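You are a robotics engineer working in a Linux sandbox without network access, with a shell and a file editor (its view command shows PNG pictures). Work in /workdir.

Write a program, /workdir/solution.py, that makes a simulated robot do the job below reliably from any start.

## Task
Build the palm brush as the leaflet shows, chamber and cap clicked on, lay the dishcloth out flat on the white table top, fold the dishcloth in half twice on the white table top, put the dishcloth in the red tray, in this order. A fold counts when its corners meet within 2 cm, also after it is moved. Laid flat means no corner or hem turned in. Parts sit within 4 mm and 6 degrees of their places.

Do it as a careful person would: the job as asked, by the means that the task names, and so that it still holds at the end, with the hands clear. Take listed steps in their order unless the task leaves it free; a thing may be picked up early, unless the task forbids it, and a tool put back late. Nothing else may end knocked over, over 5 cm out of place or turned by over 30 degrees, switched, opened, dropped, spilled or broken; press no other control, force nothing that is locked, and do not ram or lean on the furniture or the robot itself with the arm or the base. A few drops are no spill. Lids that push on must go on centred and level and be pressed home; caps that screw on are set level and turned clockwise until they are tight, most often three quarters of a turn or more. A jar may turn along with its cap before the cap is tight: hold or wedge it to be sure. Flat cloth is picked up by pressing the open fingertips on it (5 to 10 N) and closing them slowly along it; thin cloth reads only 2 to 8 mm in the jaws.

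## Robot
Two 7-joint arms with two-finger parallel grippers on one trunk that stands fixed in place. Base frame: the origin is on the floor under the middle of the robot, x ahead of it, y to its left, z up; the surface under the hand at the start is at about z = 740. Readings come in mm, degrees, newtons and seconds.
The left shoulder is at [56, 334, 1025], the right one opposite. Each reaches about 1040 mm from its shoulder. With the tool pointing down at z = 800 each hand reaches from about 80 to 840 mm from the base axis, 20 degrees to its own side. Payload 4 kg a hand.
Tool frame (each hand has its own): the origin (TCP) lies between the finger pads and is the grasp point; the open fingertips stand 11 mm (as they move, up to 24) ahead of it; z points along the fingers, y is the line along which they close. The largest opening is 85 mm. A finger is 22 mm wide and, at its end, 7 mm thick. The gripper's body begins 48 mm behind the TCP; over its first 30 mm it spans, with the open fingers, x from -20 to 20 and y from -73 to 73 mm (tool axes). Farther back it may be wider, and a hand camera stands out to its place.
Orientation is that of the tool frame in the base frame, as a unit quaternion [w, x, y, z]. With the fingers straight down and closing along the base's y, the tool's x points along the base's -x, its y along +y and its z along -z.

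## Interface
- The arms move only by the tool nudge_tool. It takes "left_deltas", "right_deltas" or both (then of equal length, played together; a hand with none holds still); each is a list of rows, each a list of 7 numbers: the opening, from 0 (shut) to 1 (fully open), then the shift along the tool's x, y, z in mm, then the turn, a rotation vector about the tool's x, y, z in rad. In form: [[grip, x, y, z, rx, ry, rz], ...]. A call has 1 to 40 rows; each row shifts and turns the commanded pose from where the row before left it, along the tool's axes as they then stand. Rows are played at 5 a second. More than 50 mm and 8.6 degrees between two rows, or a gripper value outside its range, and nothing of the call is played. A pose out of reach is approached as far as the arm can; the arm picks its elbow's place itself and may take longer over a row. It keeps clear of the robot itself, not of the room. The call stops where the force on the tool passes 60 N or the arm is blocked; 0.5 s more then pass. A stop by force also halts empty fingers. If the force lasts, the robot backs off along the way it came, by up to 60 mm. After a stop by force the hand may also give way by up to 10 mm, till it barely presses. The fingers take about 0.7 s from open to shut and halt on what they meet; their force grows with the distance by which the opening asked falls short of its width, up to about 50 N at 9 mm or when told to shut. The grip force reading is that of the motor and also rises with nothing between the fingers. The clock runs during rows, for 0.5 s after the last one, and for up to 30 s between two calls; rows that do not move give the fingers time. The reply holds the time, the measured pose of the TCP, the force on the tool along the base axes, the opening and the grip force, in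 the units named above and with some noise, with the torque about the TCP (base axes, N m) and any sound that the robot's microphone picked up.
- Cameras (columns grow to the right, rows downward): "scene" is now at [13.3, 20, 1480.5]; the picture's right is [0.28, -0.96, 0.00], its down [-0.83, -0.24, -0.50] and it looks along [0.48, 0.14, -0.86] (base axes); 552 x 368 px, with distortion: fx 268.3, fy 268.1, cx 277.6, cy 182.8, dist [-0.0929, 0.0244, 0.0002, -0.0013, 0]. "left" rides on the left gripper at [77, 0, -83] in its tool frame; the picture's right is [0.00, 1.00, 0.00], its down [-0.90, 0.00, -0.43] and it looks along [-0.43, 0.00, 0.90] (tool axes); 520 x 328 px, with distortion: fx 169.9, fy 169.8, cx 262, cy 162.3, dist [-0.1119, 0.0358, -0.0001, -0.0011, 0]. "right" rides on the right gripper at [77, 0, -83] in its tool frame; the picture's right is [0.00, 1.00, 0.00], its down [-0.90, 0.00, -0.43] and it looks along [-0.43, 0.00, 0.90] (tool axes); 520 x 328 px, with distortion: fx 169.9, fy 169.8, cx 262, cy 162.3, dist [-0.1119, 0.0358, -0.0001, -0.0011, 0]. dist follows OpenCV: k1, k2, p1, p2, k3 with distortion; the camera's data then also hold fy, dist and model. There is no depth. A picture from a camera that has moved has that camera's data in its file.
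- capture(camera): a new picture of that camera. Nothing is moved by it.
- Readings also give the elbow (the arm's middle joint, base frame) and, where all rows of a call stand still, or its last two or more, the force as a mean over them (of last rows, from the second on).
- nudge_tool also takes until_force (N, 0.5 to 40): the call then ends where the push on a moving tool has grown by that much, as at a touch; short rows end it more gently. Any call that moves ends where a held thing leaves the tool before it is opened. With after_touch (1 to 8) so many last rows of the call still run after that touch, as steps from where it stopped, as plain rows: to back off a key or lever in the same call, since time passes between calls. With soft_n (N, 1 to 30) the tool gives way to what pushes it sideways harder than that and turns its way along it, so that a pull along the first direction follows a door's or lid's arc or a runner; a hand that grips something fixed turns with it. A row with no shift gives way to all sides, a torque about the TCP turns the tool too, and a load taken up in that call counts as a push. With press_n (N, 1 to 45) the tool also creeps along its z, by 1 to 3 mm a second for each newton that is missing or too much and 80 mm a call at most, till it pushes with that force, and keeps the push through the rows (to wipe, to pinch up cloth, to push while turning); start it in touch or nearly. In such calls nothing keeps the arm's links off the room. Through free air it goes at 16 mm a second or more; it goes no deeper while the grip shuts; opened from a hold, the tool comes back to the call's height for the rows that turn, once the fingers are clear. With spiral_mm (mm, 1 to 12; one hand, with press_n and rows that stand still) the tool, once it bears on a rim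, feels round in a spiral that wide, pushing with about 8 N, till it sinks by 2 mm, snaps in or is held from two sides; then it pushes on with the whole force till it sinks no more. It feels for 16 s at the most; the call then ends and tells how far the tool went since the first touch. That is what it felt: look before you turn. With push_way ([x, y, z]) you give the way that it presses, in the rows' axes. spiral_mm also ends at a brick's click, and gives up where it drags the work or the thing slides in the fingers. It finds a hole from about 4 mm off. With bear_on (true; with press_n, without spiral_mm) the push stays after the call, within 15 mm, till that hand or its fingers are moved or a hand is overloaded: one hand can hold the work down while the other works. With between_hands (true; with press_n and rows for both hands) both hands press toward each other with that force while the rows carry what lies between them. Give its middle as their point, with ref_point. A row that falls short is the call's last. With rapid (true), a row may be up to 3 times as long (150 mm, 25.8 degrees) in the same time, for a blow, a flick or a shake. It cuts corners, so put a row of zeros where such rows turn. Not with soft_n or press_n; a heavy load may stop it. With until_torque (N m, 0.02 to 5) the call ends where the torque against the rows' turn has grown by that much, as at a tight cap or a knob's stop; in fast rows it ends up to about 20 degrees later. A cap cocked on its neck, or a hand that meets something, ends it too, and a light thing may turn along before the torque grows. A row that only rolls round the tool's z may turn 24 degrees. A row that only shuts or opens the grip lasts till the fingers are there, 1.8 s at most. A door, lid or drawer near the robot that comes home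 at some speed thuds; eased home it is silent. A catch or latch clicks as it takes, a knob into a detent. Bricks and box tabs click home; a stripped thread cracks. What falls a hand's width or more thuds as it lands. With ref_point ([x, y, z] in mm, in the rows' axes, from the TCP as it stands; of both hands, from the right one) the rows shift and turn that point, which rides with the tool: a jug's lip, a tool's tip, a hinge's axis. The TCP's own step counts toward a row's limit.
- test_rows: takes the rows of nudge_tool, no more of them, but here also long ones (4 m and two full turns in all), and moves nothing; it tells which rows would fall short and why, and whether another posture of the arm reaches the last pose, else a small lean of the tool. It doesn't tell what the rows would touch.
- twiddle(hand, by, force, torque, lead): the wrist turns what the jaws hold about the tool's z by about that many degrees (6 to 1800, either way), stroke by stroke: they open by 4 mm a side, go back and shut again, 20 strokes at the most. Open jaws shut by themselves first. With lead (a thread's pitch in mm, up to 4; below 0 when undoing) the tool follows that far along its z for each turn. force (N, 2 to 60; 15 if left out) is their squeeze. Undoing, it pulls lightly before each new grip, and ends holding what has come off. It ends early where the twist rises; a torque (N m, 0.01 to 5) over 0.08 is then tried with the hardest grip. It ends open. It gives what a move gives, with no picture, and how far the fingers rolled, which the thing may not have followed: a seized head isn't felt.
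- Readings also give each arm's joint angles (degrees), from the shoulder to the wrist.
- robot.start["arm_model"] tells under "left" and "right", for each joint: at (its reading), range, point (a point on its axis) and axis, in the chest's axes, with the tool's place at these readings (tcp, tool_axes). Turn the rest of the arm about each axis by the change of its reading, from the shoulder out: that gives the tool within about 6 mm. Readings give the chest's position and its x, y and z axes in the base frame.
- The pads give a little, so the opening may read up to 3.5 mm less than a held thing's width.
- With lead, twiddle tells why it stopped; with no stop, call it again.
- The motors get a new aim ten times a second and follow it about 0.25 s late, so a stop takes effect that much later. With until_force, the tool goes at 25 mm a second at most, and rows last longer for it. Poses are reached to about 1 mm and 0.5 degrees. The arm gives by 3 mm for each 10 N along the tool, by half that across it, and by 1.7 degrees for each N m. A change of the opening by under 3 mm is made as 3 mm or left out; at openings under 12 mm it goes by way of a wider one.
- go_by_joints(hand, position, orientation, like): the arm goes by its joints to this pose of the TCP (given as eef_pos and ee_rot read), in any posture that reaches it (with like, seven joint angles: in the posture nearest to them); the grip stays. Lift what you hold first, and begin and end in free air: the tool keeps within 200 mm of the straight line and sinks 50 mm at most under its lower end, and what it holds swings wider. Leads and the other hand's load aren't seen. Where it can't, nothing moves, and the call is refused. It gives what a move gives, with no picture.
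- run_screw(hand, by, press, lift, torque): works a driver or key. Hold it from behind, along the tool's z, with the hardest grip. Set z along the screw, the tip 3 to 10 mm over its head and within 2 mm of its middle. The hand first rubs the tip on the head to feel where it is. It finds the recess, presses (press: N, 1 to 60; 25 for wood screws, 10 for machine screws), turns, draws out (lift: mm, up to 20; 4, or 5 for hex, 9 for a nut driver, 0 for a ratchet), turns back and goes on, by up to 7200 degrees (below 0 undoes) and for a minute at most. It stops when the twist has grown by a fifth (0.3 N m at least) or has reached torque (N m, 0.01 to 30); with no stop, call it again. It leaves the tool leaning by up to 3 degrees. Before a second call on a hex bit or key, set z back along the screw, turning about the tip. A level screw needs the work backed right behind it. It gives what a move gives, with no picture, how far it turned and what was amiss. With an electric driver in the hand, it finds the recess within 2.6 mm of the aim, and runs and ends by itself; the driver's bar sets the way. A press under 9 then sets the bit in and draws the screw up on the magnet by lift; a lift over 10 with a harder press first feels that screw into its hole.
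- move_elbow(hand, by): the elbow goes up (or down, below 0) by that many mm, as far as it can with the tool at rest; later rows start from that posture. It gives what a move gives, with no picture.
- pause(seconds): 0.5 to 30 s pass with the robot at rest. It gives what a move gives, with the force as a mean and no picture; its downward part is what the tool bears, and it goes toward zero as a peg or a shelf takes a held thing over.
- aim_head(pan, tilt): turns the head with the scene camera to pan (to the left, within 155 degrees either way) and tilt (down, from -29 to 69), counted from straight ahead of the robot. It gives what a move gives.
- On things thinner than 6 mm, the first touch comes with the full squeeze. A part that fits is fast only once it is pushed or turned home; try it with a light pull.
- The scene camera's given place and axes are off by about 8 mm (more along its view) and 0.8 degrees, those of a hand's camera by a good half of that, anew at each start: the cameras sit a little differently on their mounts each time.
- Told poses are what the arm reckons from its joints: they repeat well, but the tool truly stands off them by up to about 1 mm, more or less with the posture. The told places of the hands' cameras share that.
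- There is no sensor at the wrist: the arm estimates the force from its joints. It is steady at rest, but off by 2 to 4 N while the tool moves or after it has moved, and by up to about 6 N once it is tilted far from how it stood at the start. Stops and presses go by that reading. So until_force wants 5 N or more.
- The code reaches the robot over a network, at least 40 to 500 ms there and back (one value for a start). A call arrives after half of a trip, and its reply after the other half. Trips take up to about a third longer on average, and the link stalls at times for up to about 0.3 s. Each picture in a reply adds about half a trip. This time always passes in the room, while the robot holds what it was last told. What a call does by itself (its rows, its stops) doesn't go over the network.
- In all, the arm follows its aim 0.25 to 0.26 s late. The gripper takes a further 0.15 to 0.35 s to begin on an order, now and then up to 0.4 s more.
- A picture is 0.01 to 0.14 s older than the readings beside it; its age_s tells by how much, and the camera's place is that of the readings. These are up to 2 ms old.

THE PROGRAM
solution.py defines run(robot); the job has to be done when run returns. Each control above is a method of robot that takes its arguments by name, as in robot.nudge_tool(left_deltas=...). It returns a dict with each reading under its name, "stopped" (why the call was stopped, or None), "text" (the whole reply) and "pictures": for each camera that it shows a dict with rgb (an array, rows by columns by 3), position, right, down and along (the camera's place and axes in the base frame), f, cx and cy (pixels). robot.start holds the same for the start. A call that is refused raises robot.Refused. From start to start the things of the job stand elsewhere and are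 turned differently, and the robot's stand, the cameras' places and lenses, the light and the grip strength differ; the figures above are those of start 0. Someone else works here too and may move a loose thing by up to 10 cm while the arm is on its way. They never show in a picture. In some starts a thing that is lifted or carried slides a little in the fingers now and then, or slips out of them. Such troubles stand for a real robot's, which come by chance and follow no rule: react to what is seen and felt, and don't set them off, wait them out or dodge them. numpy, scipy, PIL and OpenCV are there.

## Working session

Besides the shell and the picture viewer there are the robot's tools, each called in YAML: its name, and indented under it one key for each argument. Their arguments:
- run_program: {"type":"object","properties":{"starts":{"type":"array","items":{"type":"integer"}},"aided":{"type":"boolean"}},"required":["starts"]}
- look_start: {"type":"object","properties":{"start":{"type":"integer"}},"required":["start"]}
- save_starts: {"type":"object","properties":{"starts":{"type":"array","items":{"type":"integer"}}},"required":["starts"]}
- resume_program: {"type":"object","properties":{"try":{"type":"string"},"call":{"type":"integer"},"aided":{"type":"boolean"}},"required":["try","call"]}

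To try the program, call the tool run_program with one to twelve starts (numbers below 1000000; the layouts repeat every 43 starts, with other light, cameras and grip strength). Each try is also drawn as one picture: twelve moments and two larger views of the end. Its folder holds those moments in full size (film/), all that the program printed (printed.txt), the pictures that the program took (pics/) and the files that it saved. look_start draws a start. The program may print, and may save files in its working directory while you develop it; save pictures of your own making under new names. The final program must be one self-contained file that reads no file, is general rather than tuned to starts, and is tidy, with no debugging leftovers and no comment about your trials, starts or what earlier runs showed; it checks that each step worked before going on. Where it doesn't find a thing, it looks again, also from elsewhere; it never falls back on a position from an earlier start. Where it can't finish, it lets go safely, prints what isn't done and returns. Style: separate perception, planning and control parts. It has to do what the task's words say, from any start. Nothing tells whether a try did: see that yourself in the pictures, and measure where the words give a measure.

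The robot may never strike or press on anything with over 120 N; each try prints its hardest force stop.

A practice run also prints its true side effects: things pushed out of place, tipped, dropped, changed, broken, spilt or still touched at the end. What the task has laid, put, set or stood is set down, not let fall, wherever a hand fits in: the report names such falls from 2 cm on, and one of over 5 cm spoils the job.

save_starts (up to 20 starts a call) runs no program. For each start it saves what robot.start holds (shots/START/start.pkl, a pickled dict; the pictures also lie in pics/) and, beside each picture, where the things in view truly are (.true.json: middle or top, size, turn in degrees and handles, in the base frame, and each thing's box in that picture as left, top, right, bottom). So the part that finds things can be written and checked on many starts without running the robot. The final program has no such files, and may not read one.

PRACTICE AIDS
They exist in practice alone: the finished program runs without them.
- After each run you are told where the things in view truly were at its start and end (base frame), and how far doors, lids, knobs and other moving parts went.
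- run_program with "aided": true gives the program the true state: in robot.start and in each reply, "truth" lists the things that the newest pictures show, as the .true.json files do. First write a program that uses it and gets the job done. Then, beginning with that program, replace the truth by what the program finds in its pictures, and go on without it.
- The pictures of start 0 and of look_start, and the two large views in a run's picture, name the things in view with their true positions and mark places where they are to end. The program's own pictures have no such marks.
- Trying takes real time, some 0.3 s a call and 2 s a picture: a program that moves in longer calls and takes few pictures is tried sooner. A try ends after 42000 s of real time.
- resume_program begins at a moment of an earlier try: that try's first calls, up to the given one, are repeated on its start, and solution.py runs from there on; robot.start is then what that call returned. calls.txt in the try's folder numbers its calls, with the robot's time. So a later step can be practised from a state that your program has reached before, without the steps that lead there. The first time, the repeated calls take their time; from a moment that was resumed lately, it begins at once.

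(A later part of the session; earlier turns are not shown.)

```bash
cd /workdir && cat f/56_edgeplan.py f/62_fingers.py f/30_cloth.py
```

```text
OVERHANG = 20.0  # how far an end of the folded cloth is slid out over the table's front edge
EDGE_GAP = 15.0  # from that edge to the middle of a finger that passes it
SIDE_BITE = 19.0  # how far the fingers reach in from the cloth's sides
SLACK = 12.0  # left in the end between the hands, since a taut one creases
LANDED = 58.0  # from the tray's middle to the fingers when they have laid the cloth in it
DRAWN = np.array([-4.0, 7.0])  # from the far corners to where the near ones come to lie on them

# The second fold, as (share of the way, height, roll, lean).
FLIP = ((0.02, 22, 10, 52), (0.22, 78, 60, 54), (0.47, 125, 90, 57), (0.74, 86, 135, 54), (0.96, 30, 175, 50), (1, 13, 180, 50))
# Ways of letting go, as (mm ahead, mm back to the sides, height, roll, lean).
ON_TABLE = ((0, 0, 13, 180, 50), (0, 38, 13, 180, 50), (0, 42, 70, 180, 45))
IN_TRAY = ((0, 0, 17, 155, 33), (22, 10, 22, 155, 33), (26, 20, 80, 155, 33))


@dataclass(frozen=True)
class SideHold:
    """How the hands, leaning in from the sides, have all layers of one end by their faces.

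    The middle and the span are those of the lower fingertips; line is the heading from the right hand to the left.
    """

    middle: np.ndarray
    line: float
    span: float

    @staticmethod
    def between(left, right):
        """The hold at these points of the cloth's sides."""
        return SideHold((left + right) / 2, heading(left - right), norm(left - right) - 2 * SIDE_BITE)

    @property
    def forward(self):
        return toward(self.line - 90)

    def ahead(self, by):
        return replace(self, middle=self.middle + self.forward * by)

    def over(self, tray):
        """The same hold in the middle of the tray, square to it."""
        return replace(self, middle=tray.centre, line=90 + wrap(tray.yaw - 90, 90))

    def blend(self, other, share):
        return SideHold(*(a + (b - a) * share for a, b in zip(vars(self).values(), vars(other).values())))

    def poses(self, height, roll, lean, width=0.0, back=0.0):
        """Both hands, rolled from 0 (the end points to the robot) through 90 (up) to 180 (away)."""
        poses = {}
        for hand in HANDS:
            out = toward(self.line) * SIDE[hand]
            tip = at_height(self.middle + out * (self.span / 2 + back), TABLE_Z + height)
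            pose = Pose.at_tip(tip, self.line - 90 + SIDE[hand] * (180 + roll), out * lean, width)
            upward = pose.axes[:, 1] * np.sign(round(pose.axes[2, 1], 3))
            poses[hand] = reaching(hand, pose.shifted(upward * width / 2), toward(0))
        return poses

    def entering(self):
        """Down beside the overhang and in under it."""
        return [self.poses(height, 0, 45, 56, back) for height, back in ((50, 34), (-18, 34), (-18, 0))]

    def closing(self):
        """The lower fingers rise to the table's level while the upper ones come down."""
        return [self.poses(2 - 20 * share, 0, 52 - 7 * share, 56 * share) for share in (*np.linspace(1, 0, 8)[1:], 0, 0)]

    def flipping(self, target):
        """In an arc to the target, turning the end over."""
        slack = replace(self, span=target.span)
        return [slack.blend(target, share).poses(*stop) for share, *stop in FLIP]

    def lifting(self, length):
        """Up until the cloth of this length hangs free."""
        return [self.ahead(ahead).poses(*stop) for ahead, *stop in (
            (3, 22, 10, 52), (25, 70, 50, 54), (70, 135, 90, 57), (80, length + 60, 90, 57))]

    def before_edge(self, front):
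        """The hold behind this one from which the cloth hangs down in front of the table."""
        start = replace(self, line=float(np.clip(self.line, 80, 100)))
        x = front - 26 - CLOTH_SIDE / 4 * abs(start.forward[1])
        return start.ahead((x - self.middle[0]) / start.forward[0])

    def carrying(self, target, length):
        """With the cloth of this length hanging, to above the target."""
        return [self.blend(target, share).poses(length + 50, 90, 50) for share in np.linspace(0, 1, 9)[1:]]

    def landing(self, target):
        """Down in front of the table, then over its edge and the tray's rim to the tray's middle, the target.

        The cloth trails all the way; layers that touch down tip first would fold under.
        """
        return [self.poses(70, 100, 48), self.blend(target, 0.3).poses(64, 125, 45), target.poses(54, 145, 40),
                target.ahead(38).poses(38, 155, 35), target.ahead(LANDED).poses(*IN_TRAY[0][2:])]

    def leaving(self, way):
        """The upper fingers rise; then the lower ones are drawn out from under the cloth."""
        return [self.ahead(ahead).poses(*stop, 24, back) for ahead, back, *stop in way]


@dataclass(frozen=True)
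class Folded:
    """The folded cloth, its open hems on the right, with its far and near corners (left, right)."""

    far: np.ndarray
    near: np.ndarray
    front: float  # the table's edge

    @staticmethod
    def seen(frame, lengths, front):
        """From the frame of what lies on the table and the whole lengths of its sides."""
        far = frame.corners[[1, 0]]
        ways = frame.corners[[2, 3]] - far
        return Folded(far, far + ways * (lengths / np.linalg.norm(ways, axis=1))[:, None], front)

    @property
    def lengths(self):
        return np.linalg.norm(self.far - self.near, axis=1)

    @property
    def ways(self):
        return (self.far - self.near) / self.lengths[:, None]

    @property
    def overhangs(self):
        return (self.front - self.near[:, 0]) / self.ways[:, 0]

    def points(self, from_near):
        """The points of the two sides that lie this far from the near corners."""
        return self.near + self.ways * np.reshape(from_near, (-1, 1))

    def hold(self):
        return SideHold.between(*self.points(self.overhangs - EDGE_GAP))

    def fold_target(self):
        """The hold that lays the near corners on the far ones."""
        left, right = self.points(self.lengths - self.overhangs + EDGE_GAP) + DRAWN
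        return SideHold.between(right + unit(left - right) * (self.hold().span + 2 * SIDE_BITE - SLACK), right)

    def hanging_length(self):
        return float(np.mean(self.lengths - self.overhangs + EDGE_GAP))

    def slide(self, lane):
        """Where to press and where to slide to (left hand, right hand) next; None once it lies ready.

        It goes sideways into the lane first, then out over the edge; the hands are on the side that leads.
        """
        middle, across = (self.far + self.near).mean(axis=0) / 2, unit(self.near[0] - self.near[1])
        aside, askew = abs(middle[1] - lane), abs(heading(self.ways.sum(axis=0)))
        if aside > (16 if self.lengths.max() > 200 else 35) or askew > (7 if self.overhangs.max() < 0 else 14):
            side = int(middle[1] > lane)
            inward = 1 if side else -1
            reach = (self.lengths[side] - 30, max(self.overhangs[side], 0) + 30)
            starts = np.array([self.points(length)[side] + across * inward * 28 for length in reach])
            y = lane - inward * (norm(self.near[0] - self.near[1]) / 2 - 28)
            return starts, np.array([[starts[1, 0] + reach[0] - reach[1], y], [starts[1, 0], y]])
        if np.abs(self.overhangs - OVERHANG).max() > 6:
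            reach = np.maximum(self.overhangs, OVERHANG) + 16
            starts = self.points(reach) + np.outer([-20, 20], across)
            return starts, np.column_stack([self.front + reach - OVERHANG, starts[:, 1]])
        return None


def plan_turning(frame, goal, turn):
    """The stops that take the folded cloth's middle to the goal and set it square after a turn, pressing on a diagonal."""
    left, right = frame.corners[[2, 0]]
    start, line, radius = (left + right) / 2, heading(left - right), norm(left - right) / 2 - 42
    turn -= np.mean([wrap(heading(frame.middles[side] - frame.middles[side + 2]), 90) for side in (0, 1)])
    stops = []
    for share in np.linspace(0, 1, 15):
        middle, out = start + (goal - start) * share, toward(line + turn * share)
        stops.append({hand: reaching(hand, Pose.at_tip(at_height(middle + out * SIDE[hand] * radius, TABLE_Z + 12),
                                                       heading(out) - 90 + SIDE[hand] * 180, out * SIDE[hand] * 12)) for hand in HANDS})
    return stops
class ClothHands:
    """What the fingers can do with cloth."""

    def __init__(self, arms):
        self.arms = arms

    def shut(self, hands):
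        """Shut the fingers, anew where they stalled with little force."""
        arms = self.arms
        arms.set_width(hands, 0)
        for _ in range(2):
            weak = [hand for hand in hands if arms.squeeze(hand) < 25]
            if weak:
                arms.move({hand: arms.pose(hand).opened(arms.width(hand) + 3.2) for hand in weak})
                arms.set_width(weak, 0)

    def pinch(self, poses, force):
        """Press the open fingertips on the cloth and draw them together along it."""
        arms, width = self.arms, max(pose.width for pose in poses.values())
        arms.move(poses, step=12.0, within=25.0)
        arms.press(poses, force, [width] * 4 + [*np.arange(width - 7, 8.2, -7), 5])
        self.shut(list(poses))

    def take_by_faces(self, hold):
        """From beside the overhang, put a finger under each of its corners and close on them."""
        above, beside, under = hold.entering()
        self.arms.move(beside, step=15.0)
        self.arms.move(under, step=8.0)
        self.arms.move(*hold.closing())
        self.shut(HANDS)
        if len(self.holding()) < 2:
            self.arms.move(*hold.closing()[::-1], under, beside, above, step=12.0)
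            raise Trouble("a hand missed the cloth's end")

    def put_down(self, hold, way):
        """Let go of the end that was held by its faces, and take the hands away."""
        opened, *away = hold.leaving(way)
        self.arms.move(hold.poses(*way[0][2:], 12), opened)
        self.arms.set_width(HANDS, 24)
        self.arms.move(*away, step=8.0)
        self.arms.travel(hold.poses(200, 135, way[-1][-1], 24, 50))
        self.arms.park()

    def holding(self):
        return [hand for hand in HANDS if self.arms.asked_width[hand] == 0 and self.arms.width(hand) >= 0.7]

    def check(self):
        if len(self.holding()) < 2:
            raise Trouble("a hand holds too little of the cloth")

    def tension(self, line):
        return float((self.arms.force("right") - self.arms.force("left"))[:2] @ toward(line)) / 2

    def stretch(self, lay):
        """Part the hands until the cloth between them is taut; return the lay with that span."""
        slack = self.tension(lay.hold.line)
        while lay.hold.span < WIDE_HOLD.span:
            span = min(lay.hold.span + (8 if lay.hold.span > 225 else 14), WIDE_HOLD.span)
            wider = replace(lay, hold=replace(lay.hold, span=span))
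            self.arms.move(*wider.stops(lay.stroke.down[:1]), within=20.0)
            if self.tension(lay.hold.line) - slack > 3.5:
                self.arms.move(*lay.stops(lay.stroke.down[:1]))
                break
            lay = wider
        return lay

    def carry(self, hold, lay):
        """Lift the cloth and bring it to the start of the lay."""
        way = lay.way_from(hold)
        self.arms.move(way[0], step=20.0)
        self.check()
        self.arms.move(*way[1:], step=25.0)
        self.check()

    def lay_down(self, lay):
        self.arms.move(*lay.stops(lay.stroke.down[1:]), step=15.0)

    def leave(self, lay):
        self.arms.set_width(HANDS, lay.stroke.opening)
        self.arms.move(*lay.stops(lay.stroke.away, lay.stroke.opening), step=12.0)

    def stroke_out(self, outward, length, pull=0.0):
        """Open the fingers on the table: the inner ones stay, or follow by pull, and the outer ones draw the corners flat."""
        widths = [0, 0, 0, *np.linspace(8, length, 10)]
        self.arms.press(outward, 7, widths, {hand: way * (length / 2 + pull) for hand, way in outward.items()})
        self.arms.rise(outward, 40)

    def unpinch(self, outward):
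        self.stroke_out(outward, CORNER_BITE + CORNER_FLAP - 2)

    def smooth(self, poses, outward, stroke):
        self.arms.fly({hand: pose.raised(40) for hand, pose in poses.items()}, over=865)
        self.arms.move(poses, step=12.0, within=25.0)
        self.arms.press(poses, 8, [0] * 3)
        self.stroke_out({hand: outward[hand] for hand in poses}, stroke.length, stroke.pull)

    def drag(self, way):
        """Press on the cloth at the first stop and slide it along the table through the others."""
        arms = self.arms
        arms.fly({hand: reaching(hand, pose.tip_at(TABLE_Z + 75)) for hand, pose in way[0].items()}, over=865)
        arms.move(way[0], step=12.0, within=40.0)
        arms.press_along(way, 8)
        arms.rise(way[0], 80)
@dataclass(frozen=True)
class Table:
    """The two edges of the white table top that lie near the work."""

    front: float
    right: float


def find_table(view):
    top = TopView(view, TABLE_Z, (120, -780), (640, 0), 3.0)
    white = top.shape(cv2.MORPH_OPEN, (np.hypot(top.red, top.blue) < 0.17) & (top.light > -0.75), 15)
    for patch in top.patches(white & top.seen)[:1]:
        x, y = np.moveaxis(np.where(patch[..., None], top.places, np.inf), -1, 0)
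        fronts, rights = x.min(axis=0)[patch.any(axis=0)], y.min(axis=1)[patch.any(axis=1)]
        return Table(float(np.percentile(fronts, 25)), float(np.percentile(rights, 35)))
    return None


def refine_table(views, rough):
    """The table's edges from the hands' cameras, which see the white end close by; or None."""
    along = np.arange(30, 330, 4.0)
    edges = []
    for axis, outward in enumerate(-np.eye(3)[:2]):
        points = at_height([rough.front, rough.right] + np.outer(along, np.eye(2)[1 - axis]), TABLE_Z)
        found = []
        for view in views:
            white = np.exp(view.tints[..., 1] + view.tints[..., 2])
            pixels, contrast = find_edges(view, white, points, np.tile(outward, (len(points), 1)), (26, 44)[axis])
            places = at_height(view.on_plane(pixels, TABLE_Z), TABLE_Z)
            tints = view.sample(view.project(places - 7 * outward)[None], view.tints)[0]
            found += list(places[(contrast > 0.15) & (np.abs(tints[:, :2]).max(axis=1) < 0.1) & (tints[:, 2] > -0.6), axis])
        if len(found) < 10:
            return None
        edges.append(float(np.median(found)))
    return Table(*edges)


@dataclass(frozen=True)
class Corner:
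    """A point of the cloth's outline that sticks out."""

    place: np.ndarray
    outward: np.ndarray
    quality: float  # 1 for one of the cloth's own corners lying open, 0 for a round fold
    even: bool = False  # whether two hems of the same colour meet here


@dataclass(frozen=True)
class Frame:
    """The corners of a flat or folded cloth, anticlockwise, and how far short of each the outline stays."""

    corners: np.ndarray
    cuts: np.ndarray

    @property
    def sides(self):
        return np.linalg.norm(np.roll(self.corners, -1, axis=0) - self.corners, axis=1)

    @property
    def middles(self):
        return (np.roll(self.corners, -1, axis=0) + self.corners) / 2

    def fits(self, first, second, cut):
        """Whether its sides have lengths within these ranges, in turn, and no corner lacks more than cut."""
        low, high = np.transpose([first, second] * 2)
        return bool(((low < self.sides) & (self.sides < high) & (self.cuts < cut)).all())


class Cloth:
    """The cloth's outline on the table, and its pattern."""

    def __init__(self, outline, whole, blue_at):
        self.outline = outline  # anticlockwise, a point each millimetre
        self.whole = whole  # whether all of it was in view
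        self.blue_at = blue_at
        moments = cv2.moments(outline.astype(np.float32))
        self.area = moments["m00"]
        self.centre = np.array([moments["m10"], moments["m01"]]) / self.area

    def _edge(self, index, first, last):
        """The middle and direction of a stretch of the outline, and how far it strays from straight."""
        points = self.outline[np.arange(index + first, index + last) % len(self.outline)]
        middle = points.mean(axis=0)
        way = np.linalg.svd(points - middle, full_matrices=False)[2][0]
        return middle, way * np.sign(way @ (points[-1] - points[0])), np.abs((points - middle) @ left_of(way)).max()

    def _pattern_match(self, place, first, second):
        """How well the stripes between two edges agree with a corner's, and whether just one hem is pale."""
        spots = grid_of((3, 3), (66, 66), 2.0)
        blue = np.nan_to_num(self.blue_at(place + spots @ [first, second])).ravel()
        shifts = list(itertools.product((-1, 2, STRIPE_WIDTH - 1, STRIPE_WIDTH + 2), repeat=2))
        patterns = [((spots + shift) % STRIPE_PITCH > STRIPE_WIDTH).all(axis=-1).ravel() for shift in shifts]
        matches = np.corrcoef([blue + 1e-6 * spots[..., 0].ravel(), *patterns])[0, 1:]
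        return float(matches.max()), bool(np.ptp(shifts[matches.argmax()]) > STRIPE_WIDTH / 2)

    def _bend(self, index, near, far):
        """Where the stretches of outline on either side of a point meet: place, directions, turn and stray."""
        (before, coming, stray), (after, going, other) = self._edge(index, -far, -near), self._edge(index, near, far)
        place = before + coming * np.linalg.lstsq(np.array([coming, going]).T, after - before, rcond=None)[0][0]
        return place, coming, going, wrap(heading(going) - heading(coming)), max(stray, other)

    def corner_toward(self, direction):
        """The point that lies farthest this way; of a corner, the point where its edges meet."""
        index = int((self.outline @ toward(direction)).argmax())
        _, coming, _, turn, _ = self._bend(index, 3, 22)
        tip = Corner(self.outline[index], -left_of(toward(heading(coming) + turn / 2)), 0.45 * ramp(turn, 35, 90))
        for _ in range(3):
            place, coming, going, turn, stray = self._bend(index, 10, 48)
            if not 50 < turn < 150:
                return tip
            index = int(np.linalg.norm(self.outline - place, axis=1).argmin())
        point, outward = self.outline[index], -left_of(toward(heading(coming) + turn / 2))
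        cut = norm(place - point) * np.sign((place - point) @ outward)
        match, mixed = self._pattern_match(place, -coming, going)
        quality = ramp(turn, 50, 75) * ramp(cut, 20, 10) * ramp(stray, 9, 3) * (1 + 2 * ramp(match, 0.4, 0.82)) / 3
        corner = Corner(place if cut < 11 else point, outward, float(quality), match > 0.65 and not mixed)
        return max(tip, corner, key=lambda found: found.quality)

    def frame(self, line):
        """The four-sided frame that fits the outline, its first side running about along line."""
        centre, _, angle = cv2.minAreaRect(self.outline.astype(np.float32))
        angle = line + wrap(angle - line, 90)
        axes = np.array([toward(angle), toward(angle + 90)])
        local = (self.outline - centre) @ axes.T
        half, corners = np.abs(local).max(axis=0), []
        for signs in ((-1, -1), (1, -1), (1, 1), (-1, 1)):
            inside = half - local * signs
            edges = []
            for along, across, length, breadth in ((*inside.T, *half), (*inside.T[::-1], *half[::-1])):
                near = (along > 0.2 * length) & (along < 1.1 * length) & (across < 0.7 * breadth)
                edges.append(np.polyfit(along[near], across[near], 1) if near.sum() > 8 else (0.0, 0.0))
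            (slope, offset), (other_slope, other_offset) = edges
            meeting = np.linalg.lstsq([[-slope, 1], [1, -other_slope]], [offset, other_offset], rcond=None)[0]
            corners.append(centre + (half - meeting) * signs @ axes)
        return Frame(np.array(corners), cKDTree(self.outline).query(corners)[0])

    def extremes(self):
        """All corners and bulges, at least 30 mm apart."""
        found = []
        for corner in sorted(map(self.corner_toward, range(0, 360, 12)), key=lambda corner: -corner.quality):
            if all(norm(corner.place - other.place) > 30 for other in found):
                found.append(corner)
        return found

    def likeness(self, other):
        """How well two sights of the cloth agree where both show the table; near 1 if it has not moved."""
        places = grid_of(self.outline.min(axis=0) - 30, self.outline.max(axis=0) + 30, 3.0)
        blues = np.array([cloth.blue_at(places).ravel() for cloth in (self, other)])
        blues = blues[:, np.isfinite(blues).all(axis=0)]
        return float(np.corrcoef(blues)[0, 1]) if blues.size > 200 else 0.0


def find_cloth(views, table, cell=1.5):
    """The cloth on the table in these pictures, or None. It is deep blue with pale stripes, also along two hems."""
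    tops = [TopView(view, TABLE_Z + 1, (table.front + 2, table.right - 20), (880, 360), cell) for view in views]
    top, seen = tops[0], np.any([top.seen for top in tops], axis=0)
    blue = np.min([np.where(top.seen, np.minimum(top.blue - top.red, 3.5 * top.blue), 9) for top in tops], axis=0) * seen
    for patch in top.patches(top.shape(cv2.MORPH_CLOSE, blue > 0.45, 20))[:1]:
        if patch.sum() * cell ** 2 < 3000:
            break
        near = top.shape(cv2.MORPH_DILATE, patch, 26)
        around = (top.shape(cv2.MORPH_DILATE, patch, 60) & ~near & seen & (np.abs(blue) < 0.13)).astype(np.float32)
        bare = cv2.GaussianBlur(blue * around, (0, 0), 20 / cell) / (cv2.GaussianBlur(around, (0, 0), 20 / cell) + 1e-4)
        pale = top.shape(cv2.MORPH_OPEN, near & (cv2.GaussianBlur(blue, (0, 0), 0.8) - bare > 0.1), 4)
        hems = top.shape(cv2.MORPH_OPEN, top.shape(cv2.MORPH_CLOSE, pale, 30) & ~patch, 6)
        patch = top.shape(cv2.MORPH_CLOSE, patch | hems, 22)
        return Cloth(top.outline(patch), not (top.shape(cv2.MORPH_DILATE, patch, 8) & ~seen).any(),
                     lambda places: top.read(np.where(seen, blue, np.nan), places))
    return None
```

```bash
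cd /workdir && cat f/54_clothplan.py f/80_run.py
```

```text
class Bench:
    """The free part of the white table and what stands around it."""

    def __init__(self, table, tray, brush):
        self.table, self.tray = table, tray
        rim = np.vstack([np.linspace(a, b, 30) for a, b in zip(tray.corners, np.roll(tray.corners, 1, axis=0))])
        beside = grid_of((table.front + 270, table.right - 130), (800, table.right - 29), 20.0).reshape(-1, 2)
        self.columns = np.vstack([at_height(rim, TRAY_RIM_Z), at_height(beside, TABLE_Z + 42),
                                  columns_of(brush, DISH.diameter / 2, TABLE_Z + DISH.height),
                                  columns_of(brush, HEAD.diameter / 2, BRUSH_TOP_Z)])
        self._nearest = cKDTree(self.columns[:, :2])

    @cached_property
    def middle(self):
        """The middle of the place where the cloth is spread."""
        return plan_lay(WIDE_HOLD, SPREADING, self).centre

    @cached_property
    def lane(self):
        """The y at which there is most room to fold the cloth from the front edge."""
        def merit(y):
            hold = SideHold(np.array([self.table.front - EDGE_GAP, y]), 90.0, CLOTH_SIDE / 2 - 2 * SIDE_BITE)
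            target = hold.ahead(CLOTH_SIDE - 22)
            gap = min(map(self.clearance, hold.entering() + hold.flipping(target) + target.leaving(ON_TABLE)))
            strain = max(abs(pose.lean[0]) for stop in hold.entering() for pose in stop.values())
            return min(gap, 25) - 10 * strain - 0.03 * abs(y - FIRST_FOLD.home[1])
        return float(max(np.arange(self.table.right + 110, -170, 10), key=merit))

    def room(self, points):
        """The least distance from any of these points to an edge of the free table."""
        x, y = points.T
        edges = np.minimum.reduce([x - self.table.front, y - self.table.right, LEAFLET_FOOT + 10 - x])
        return float(np.minimum(edges, self._nearest.query(points)[0]).min())

    def clearance(self, poses):
        """The least distance from the hands to their surroundings and to each other."""
        gaps = [Obstacles(self.columns, pose.tip[:2]).clearance(pose) for pose in poses.values()]
        return min(*gaps, gap_between(poses)) if len(poses) == 2 else gaps[0]


def pitched(hand, pose):
    """The pose, leant about its closing line as reach demands; the lowest ends of the fingertips stay put."""
    pitch = reaching(hand, pose, toward(pose.yaw)).lean - pose.lean
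    return Pose.at_tip(pose.tip + tip_edge(pitch), pose.yaw, pose.lean + pitch, pose.width)


@dataclass(frozen=True)
class Hold:
    """How the hands have the cloth between them; line is the heading from the right hand to the left."""

    turns: tuple  # each hand's yaw, less the line
    span: float
    middle: np.ndarray = None
    line: float = 90.0
    way: int = 1  # the cloth is laid down toward line + 90 * way
    aside: float = 0.0  # how far to the left of the hands' middle it hangs

    @property
    def forward(self):
        return toward(self.line + 90 * self.way)

    def _ideal(self, z, lean, width):
        for hand, turn in zip(HANDS, self.turns):
            tip = self.middle + toward(self.line) * SIDE[hand] * self.span / 2
            yield hand, Pose.at_tip(at_height(tip, z), self.line + turn, self.forward * lean, width)

    def poses(self, z, lean=0.0, width=0.0):
        """Both hands with their wrists leaning forward, more or less as reach demands."""
        return {hand: reaching(hand, pose, self.forward if lean else None) for hand, pose in self._ideal(z, lean, width)}

    def pinches(self, z, lean, width):
        """Both hands about to take the cloth."""
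        return {hand: pitched(hand, pose) for hand, pose in self._ideal(z, lean, width)}

    def between(self, left, right):
        return replace(self, span=norm(left - right), middle=(left + right) / 2, line=heading(left - right))


OPEN_CORNER = 0.8  # the quality from which a corner counts as lying open
CORNER_FLAP, CORNER_BITE = 20.0, 48.0  # the cloth beyond the fingers and between them
WIDE_HOLD = Hold((0, -180), CLOTH_SIDE - 24)  # cameras toward each other


@dataclass(frozen=True)
class Smoothing:
    """A stroke of one opening finger out over a corner, while the other finger pins the cloth."""

    inset: float  # from the corner to where it starts
    length: float
    pull: float  # how far the pinning finger follows
    roll: float  # below 0, the stroking finger only skims the cloth
    height: float  # of the cloth above the table


ONE_LAYER, ALL_LAYERS = Smoothing(36, 50, 6, 0, 0), Smoothing(42, 40, 0, -2.5, 10)


@dataclass(frozen=True)
class Stroke:
    """The way of the fingertips as they lay the cloth down and leave it.

    Its stops are (mm ahead of where they let go, height, forward lean).
    """

    down: tuple
    opening: float
    away: tuple
    covers: tuple  # the laid cloth's extent: behind, ahead and across
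    home: tuple = ()  # where its middle lies best for the next step
    lines: tuple = ()


SPREADING = Stroke(((-305, 300, 0), (-290, 272, 0), (-225, 228, 0), (-25, 22, 0), (0, 7, 0)), 35,
                   ((0, 40, 0),), (262, 34, 296), (492, -220), (90,))
FIRST_FOLD = Stroke(((-270, 160, 0), (-155, 122, 5), (-25, 32, 18), (0, 9, 25)), 26,
                    ((20, 22, 25), (20, 70, 10)), (128, 20, 296), (430, -220), (5,))


@dataclass(frozen=True)
class Lay:
    """A stroke placed on the table; the hold is that at which the hands let go."""

    hold: Hold
    stroke: Stroke

    @staticmethod
    def around(centre, line, hold, stroke):
        """The lay that leaves the cloth's middle at centre."""
        hold = replace(hold, line=line)
        return Lay(replace(hold, middle=2 * centre - Lay(replace(hold, middle=centre), stroke).centre), stroke)

    @property
    def centre(self):
        hold, (behind, ahead, _) = self.hold, self.stroke.covers
        return hold.middle + hold.forward * (ahead - behind) / 2 + toward(hold.line) * hold.aside

    def _hold_at(self, ahead):
        return replace(self.hold, middle=self.hold.middle + self.hold.forward * ahead)

    def stops(self, stops, width=0.0):
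        return [self._hold_at(ahead).poses(TABLE_Z + height, lean, width) for ahead, height, lean in stops]

    def way_from(self, hold):
        """The stops that lead from above where the cloth was taken to the start of the stroke."""
        ahead, height, lean = self.stroke.down[0]
        start = self._hold_at(ahead)
        return [replace(start, middle=hold.middle + (start.middle - hold.middle) * share,
                        line=hold.line + (start.line - hold.line) * share).poses(TABLE_Z + height, lean * share)
                for share in (0, 0.25, 0.5, 0.75, 1)]

    def footprint(self):
        behind, ahead, across = self.stroke.covers
        shares = grid_of((-0.5, -0.5), (0.51, 0.51), 0.1).reshape(-1, 2)
        return self.centre + shares * [behind + ahead, across] @ [self.hold.forward, toward(self.hold.line)]

    def ease(self, bench):
        """The hands' least clearance on the way, less a charge for leaning otherwise than planned."""
        stroke = self.stroke
        try:
            stops = self.stops([stroke.down[0]]) + self.stops([stroke.down[-1], stroke.away[0]], stroke.opening)
        except Trouble:
            return -100.0
        strain = max(abs(norm(pose.lean) - stroke.down[-1][2]) for pose in stops[1].values())
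        return min(12.0, *(bench.clearance(stop) for stop in stops)) - 0.3 * strain * (stroke is not SPREADING)


def plan_lay(hold, stroke, bench):
    """The best place on the table for a stroke."""
    lays = [Lay.around(np.array(stroke.home) + shift, line, hold, stroke) for line in stroke.lines
            for shift in grid_of((-45, -210), (76, 1), 15.0).reshape(-1, 2)]
    ranked = sorted(((1.5 * min(bench.room(lay.footprint()), 32) - 0.08 * norm(lay.centre - stroke.home)
                      - 0.3 * abs(lay.centre[0] - stroke.home[0]) * (stroke is SPREADING)
                      - 0.1 * abs(lay.hold.line - stroke.lines[0]), lay) for lay in lays), key=lambda pair: -pair[0])
    best = -math.inf, None
    for merit, lay in ranked:
        if merit + 2 * 12 > best[0]:
            best = max(best, (merit + 2 * lay.ease(bench), lay), key=lambda pair: pair[0])
    return best[1]


def hold_across(frame):
    """The hold just inside the middles of the flat cloth's left and right hems."""
    left, right = frame.middles[[1, 3]]
    inset = unit(left - right) * 12
    return WIDE_HOLD.between(left - inset, right + inset)


def closing_along(hand, place, way, width, roll=0.0):
    """The poses that the hand can take on the table at a place, closing along this way."""
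    poses = []
    for yaw in (heading(way) + 90, heading(way) - 90):
        pose = Pose.at_tip(at_height(place, TABLE_Z + 8), unwound(hand, place, yaw), way * roll, width)
        if 8 < wrist_turn(hand, place, pose.yaw) < 335:
            with suppress(Trouble):
                poses.append(pitched(hand, pose))
    return poses


def corner_pinches(hand, corner):
    """The poses that close along a corner's diagonal.

    The cloth creases readily across the corners where a pale hem meets a blue one, so both fingers
    go on it there and leave the tip free. At the stiffer corners the outer finger stays on the table.
    """
    flap, roll = (-12.0, 2.2) if corner.even else (CORNER_FLAP, 0.0)
    return closing_along(hand, corner.place - corner.outward * (flap + CORNER_BITE / 2), corner.outward, CORNER_BITE, roll)


def plan_smoothing(hand, corner, outward, stroke, bench):
    """The closed hand just inside a corner, from where it can open out over the tip; None if there is no room."""
    def merit(pose):
        gap = min(12.0, *(bench.clearance({hand: pose.shifted(at_height(outward * (width / 2 + stroke.pull), -8)).spread(width)})
                          for width in np.linspace(0, stroke.length, 6)))
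        return gap - 0.01 * abs(wrist_turn(hand, pose.tcp, pose.yaw) - 170)
    poses = closing_along(hand, corner - outward * stroke.inset, outward, 0.0, stroke.roll)
    best = max((pose.raised(stroke.height) for pose in poses), key=merit, default=None)
    return best if best and merit(best) > 2 else None


def plan_squaring(frame, bench):
    """The stops that stretch the flat cloth's shorter diagonal; None if it lies square enough.

    The halves of a cloth that lies askew would be shifted along each other when it is folded.
    """
    excess = norm(frame.corners[0] - frame.corners[2]) - norm(frame.corners[1] - frame.corners[3]) + 4
    ends = frame.corners[[1, 3] if excess > 0 else [2, 0]]
    outward = np.outer([1, -1], unit(ends[0] - ends[1]))
    starts, stretch = ends - outward * 50, min(9 + 0.7 * abs(excess), 24)
    return plan_presses(starts, starts + outward * stretch / 2, bench) if abs(excess) > 4 else None


def corner_pairs(cloth):
    """Pairs of corners (left, right) to hang the cloth from, best first, each with its merit and way to lay."""
    pairs = []
    for left, right in itertools.permutations(cloth.extremes(), 2):
        across = left.place - right.place
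        skew, span = abs(wrap(heading(across) - 90)), norm(across)
        if skew < 65 and 120 < span < CLOTH_SIDE + 25:
            way = -1 if left_of(across) @ (cloth.centre - right.place) > 0 else 1
            beyond = ((cloth.outline - right.place) @ left_of(unit(across)) * way).max()
            merit = left.quality + right.quality + span / 400 - beyond / 150 - skew / 200 - 0.1 * way
            pairs.append((merit, way, (left, right)))
    return sorted(pairs, key=lambda pair: -pair[0])


def plan_hanging(corners, way, centre, bench):
    """The pinches at two corners and the hold that hangs the cloth from them; None if there is no room."""
    plans = []
    for pair in itertools.product(*map(corner_pinches, HANDS, corners)):
        yaws = [pose.yaw + wrap(SIDE[hand] * (90 + 45 * way) - heading(corner.outward))
                for hand, pose, corner in zip(HANDS, pair, corners)]
        left, right = (pose.tip[:2] for pose in pair)
        hold = Hold(tuple(yaw - 90 for yaw in yaws), min(norm(left - right), 230), (left + right) / 2,
                    way=way, aside=24.0 * (corners[1].even - corners[0].even))
        pinches = dict(zip(HANDS, pair))
        turns = [wrist_turn(hand, [x, centre[1] + SIDE[hand] * 120], yaw) for x in (335, 650) for hand, yaw in zip(HANDS, yaws)]
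        gap = min(bench.clearance(pinches), bench.clearance(replace(hold, middle=centre).poses(1000)))
        if gap > 6 and all(5 < turn < 338 for turn in turns) and max(norm(pose.lean) for pose in pair) < 32:
            winding = sum(abs(abs(yaw) - 90) for yaw in yaws)
            plans.append((min(gap, 20) - 0.02 * winding, pinches, hold))
    return max(plans, key=lambda plan: plan[0])[1:] if plans else None


def plans_for_spreading(cloth, bench, clean):
    """Pinches and holds for hanging the cloth, best first; if clean, only by neighbouring corners that lie open."""
    for _, way, (left, right) in corner_pairs(cloth):
        if not clean or (min(left.quality, right.quality) >= OPEN_CORNER and left.even != right.even):
            plan = plan_hanging((left, right), way, bench.middle, bench)
            if plan:
                yield plan


def plan_trail(hand, direction, bench):
    """The stops that hang the cloth from one hand and draw it out on the table."""
    yaw = unwound(hand, bench.middle, direction + SIDE[hand] * 90)
    return [{hand: reaching(hand, Pose.at_tip(at_height(bench.middle + toward(direction) * ahead, TABLE_Z + height), yaw))}
            for ahead, height in ((-150, 430), (-160, 385), (-115, 300), (150, 22), (170, 7))]


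def sliding(poses, shifts):
    """The stops of a straight slide."""
    count = math.ceil(max(map(norm, shifts)) / 12)
    return [{hand: pose.shifted(at_height(shift * share, 0.0)) for (hand, pose), shift in zip(poses.items(), shifts)}
            for share in np.linspace(0, 1, count + 1)]


def plan_presses(starts, ends, bench):
    """The stops by which the closed hands can slide between these places, clear of all else; or None."""
    options, apart = [], min(norm(left - right) for left, right in (starts, ends))
    for hand, start, end in zip(HANDS, starts, ends):
        away = unit(unit(start - starts.mean(axis=0)) + [0, SIDE[hand]]) * 15 * ramp(apart, 240, 140)
        poses = []
        for yaw in usable_yaws(hand, start, 45)[1:]:
            lean = max((reaching(hand, Pose.at_tip(at_height(place, TABLE_Z), yaw, away)).lean for place in (start, end)),
                       key=lambda lean: norm(lean - away))
            poses.append([Pose.at_tip(at_height(place, TABLE_Z + 10), yaw, lean) for place in (start, end)])
        options.append(poses)

    def gap(pair):
        return min(bench.clearance(dict(zip(HANDS, stop))) for stop in zip(*pair))
    best = max(itertools.product(*options), key=lambda pair: min(gap(pair), 15)
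               - 0.02 * sum(abs(way[0].yaw - SIDE[hand] * 120) for hand, way in zip(HANDS, pair)))
    return sliding({hand: way[0] for hand, way in zip(HANDS, best)}, ends - starts) if gap(best) > 6 else None


def plan_drawing(cloth, bench):
    """The stops that draw two tips of the cloth apart and away from the rest of it, and their mean shift; or None."""
    for _, way, corners in corner_pairs(cloth)[:6]:
        starts = np.array([corner.place - corner.outward * 12 for corner in corners])
        x = np.clip(-way * ((-way * starts[:, 0]).max() + 25), bench.table.front + 60, 640)
        ends = np.array([[x, bench.middle[1] + SIDE[hand] * 135] for hand in HANDS])
        stops = plan_presses(starts, ends, bench)
        if stops and np.linalg.norm(ends - starts, axis=1).max() > 20:
            return stops, (ends - starts).mean(axis=0)
    return None


def plan_slide(cloth, bench):
    """Where to slide a heap: toward the robot, so that its far corners trail out of it."""
    x = np.clip(cloth.centre[0] - 140, max(bench.table.front + 110, 400), 470)
    return np.array([x, min(max(cloth.centre[1], bench.table.right + 190), bench.middle[1])])


def plan_fetch(cloth, bench):
    """The right hand's pinch on the cloth that keeps best clear of the tray's rim."""
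    places = (cloth.outline[::25] + cloth.centre) / 2
    poses = [pitched("right", Pose.at_tip(at_height(place, TRAY_FLOOR_Z + 12), yaw, width=40.0))
             for place in places for yaw in usable_yaws("right", place, 60)[1:4]]
    return max(poses, key=lambda pose: bench.clearance({"right": pose}))


def survey_poses(centre, z):
    """Both hands above the cloth, each camera taking in one half of it."""
    return {hand: camera_above(hand, centre + [0, SIDE[hand] * 68], z, SIDE[hand] * 90, 0.0) for hand in HANDS}
def run(robot):
    arms = Arms(robot)
    undone = ["build the palm brush", "lay the dishcloth flat, fold it twice and put it in the tray"]
    try:
        lookout = Lookout(arms)
        for hand in HANDS:
            persist(f"calibrate the {hand} camera", lambda: lookout.calibrate(hand), 3, arms.park)
        builder = BrushBuilder(arms, lookout)
        builder.build()
        undone.pop(0)
        ClothFolder(arms, lookout, builder.place).work()
        builder.check()
        report("The job is done.")
    except Trouble as trouble:
        report(f"Giving up: {trouble}. Not done: {'; '.join(undone)}.")
    with suppress(Trouble):
        arms.park()
```

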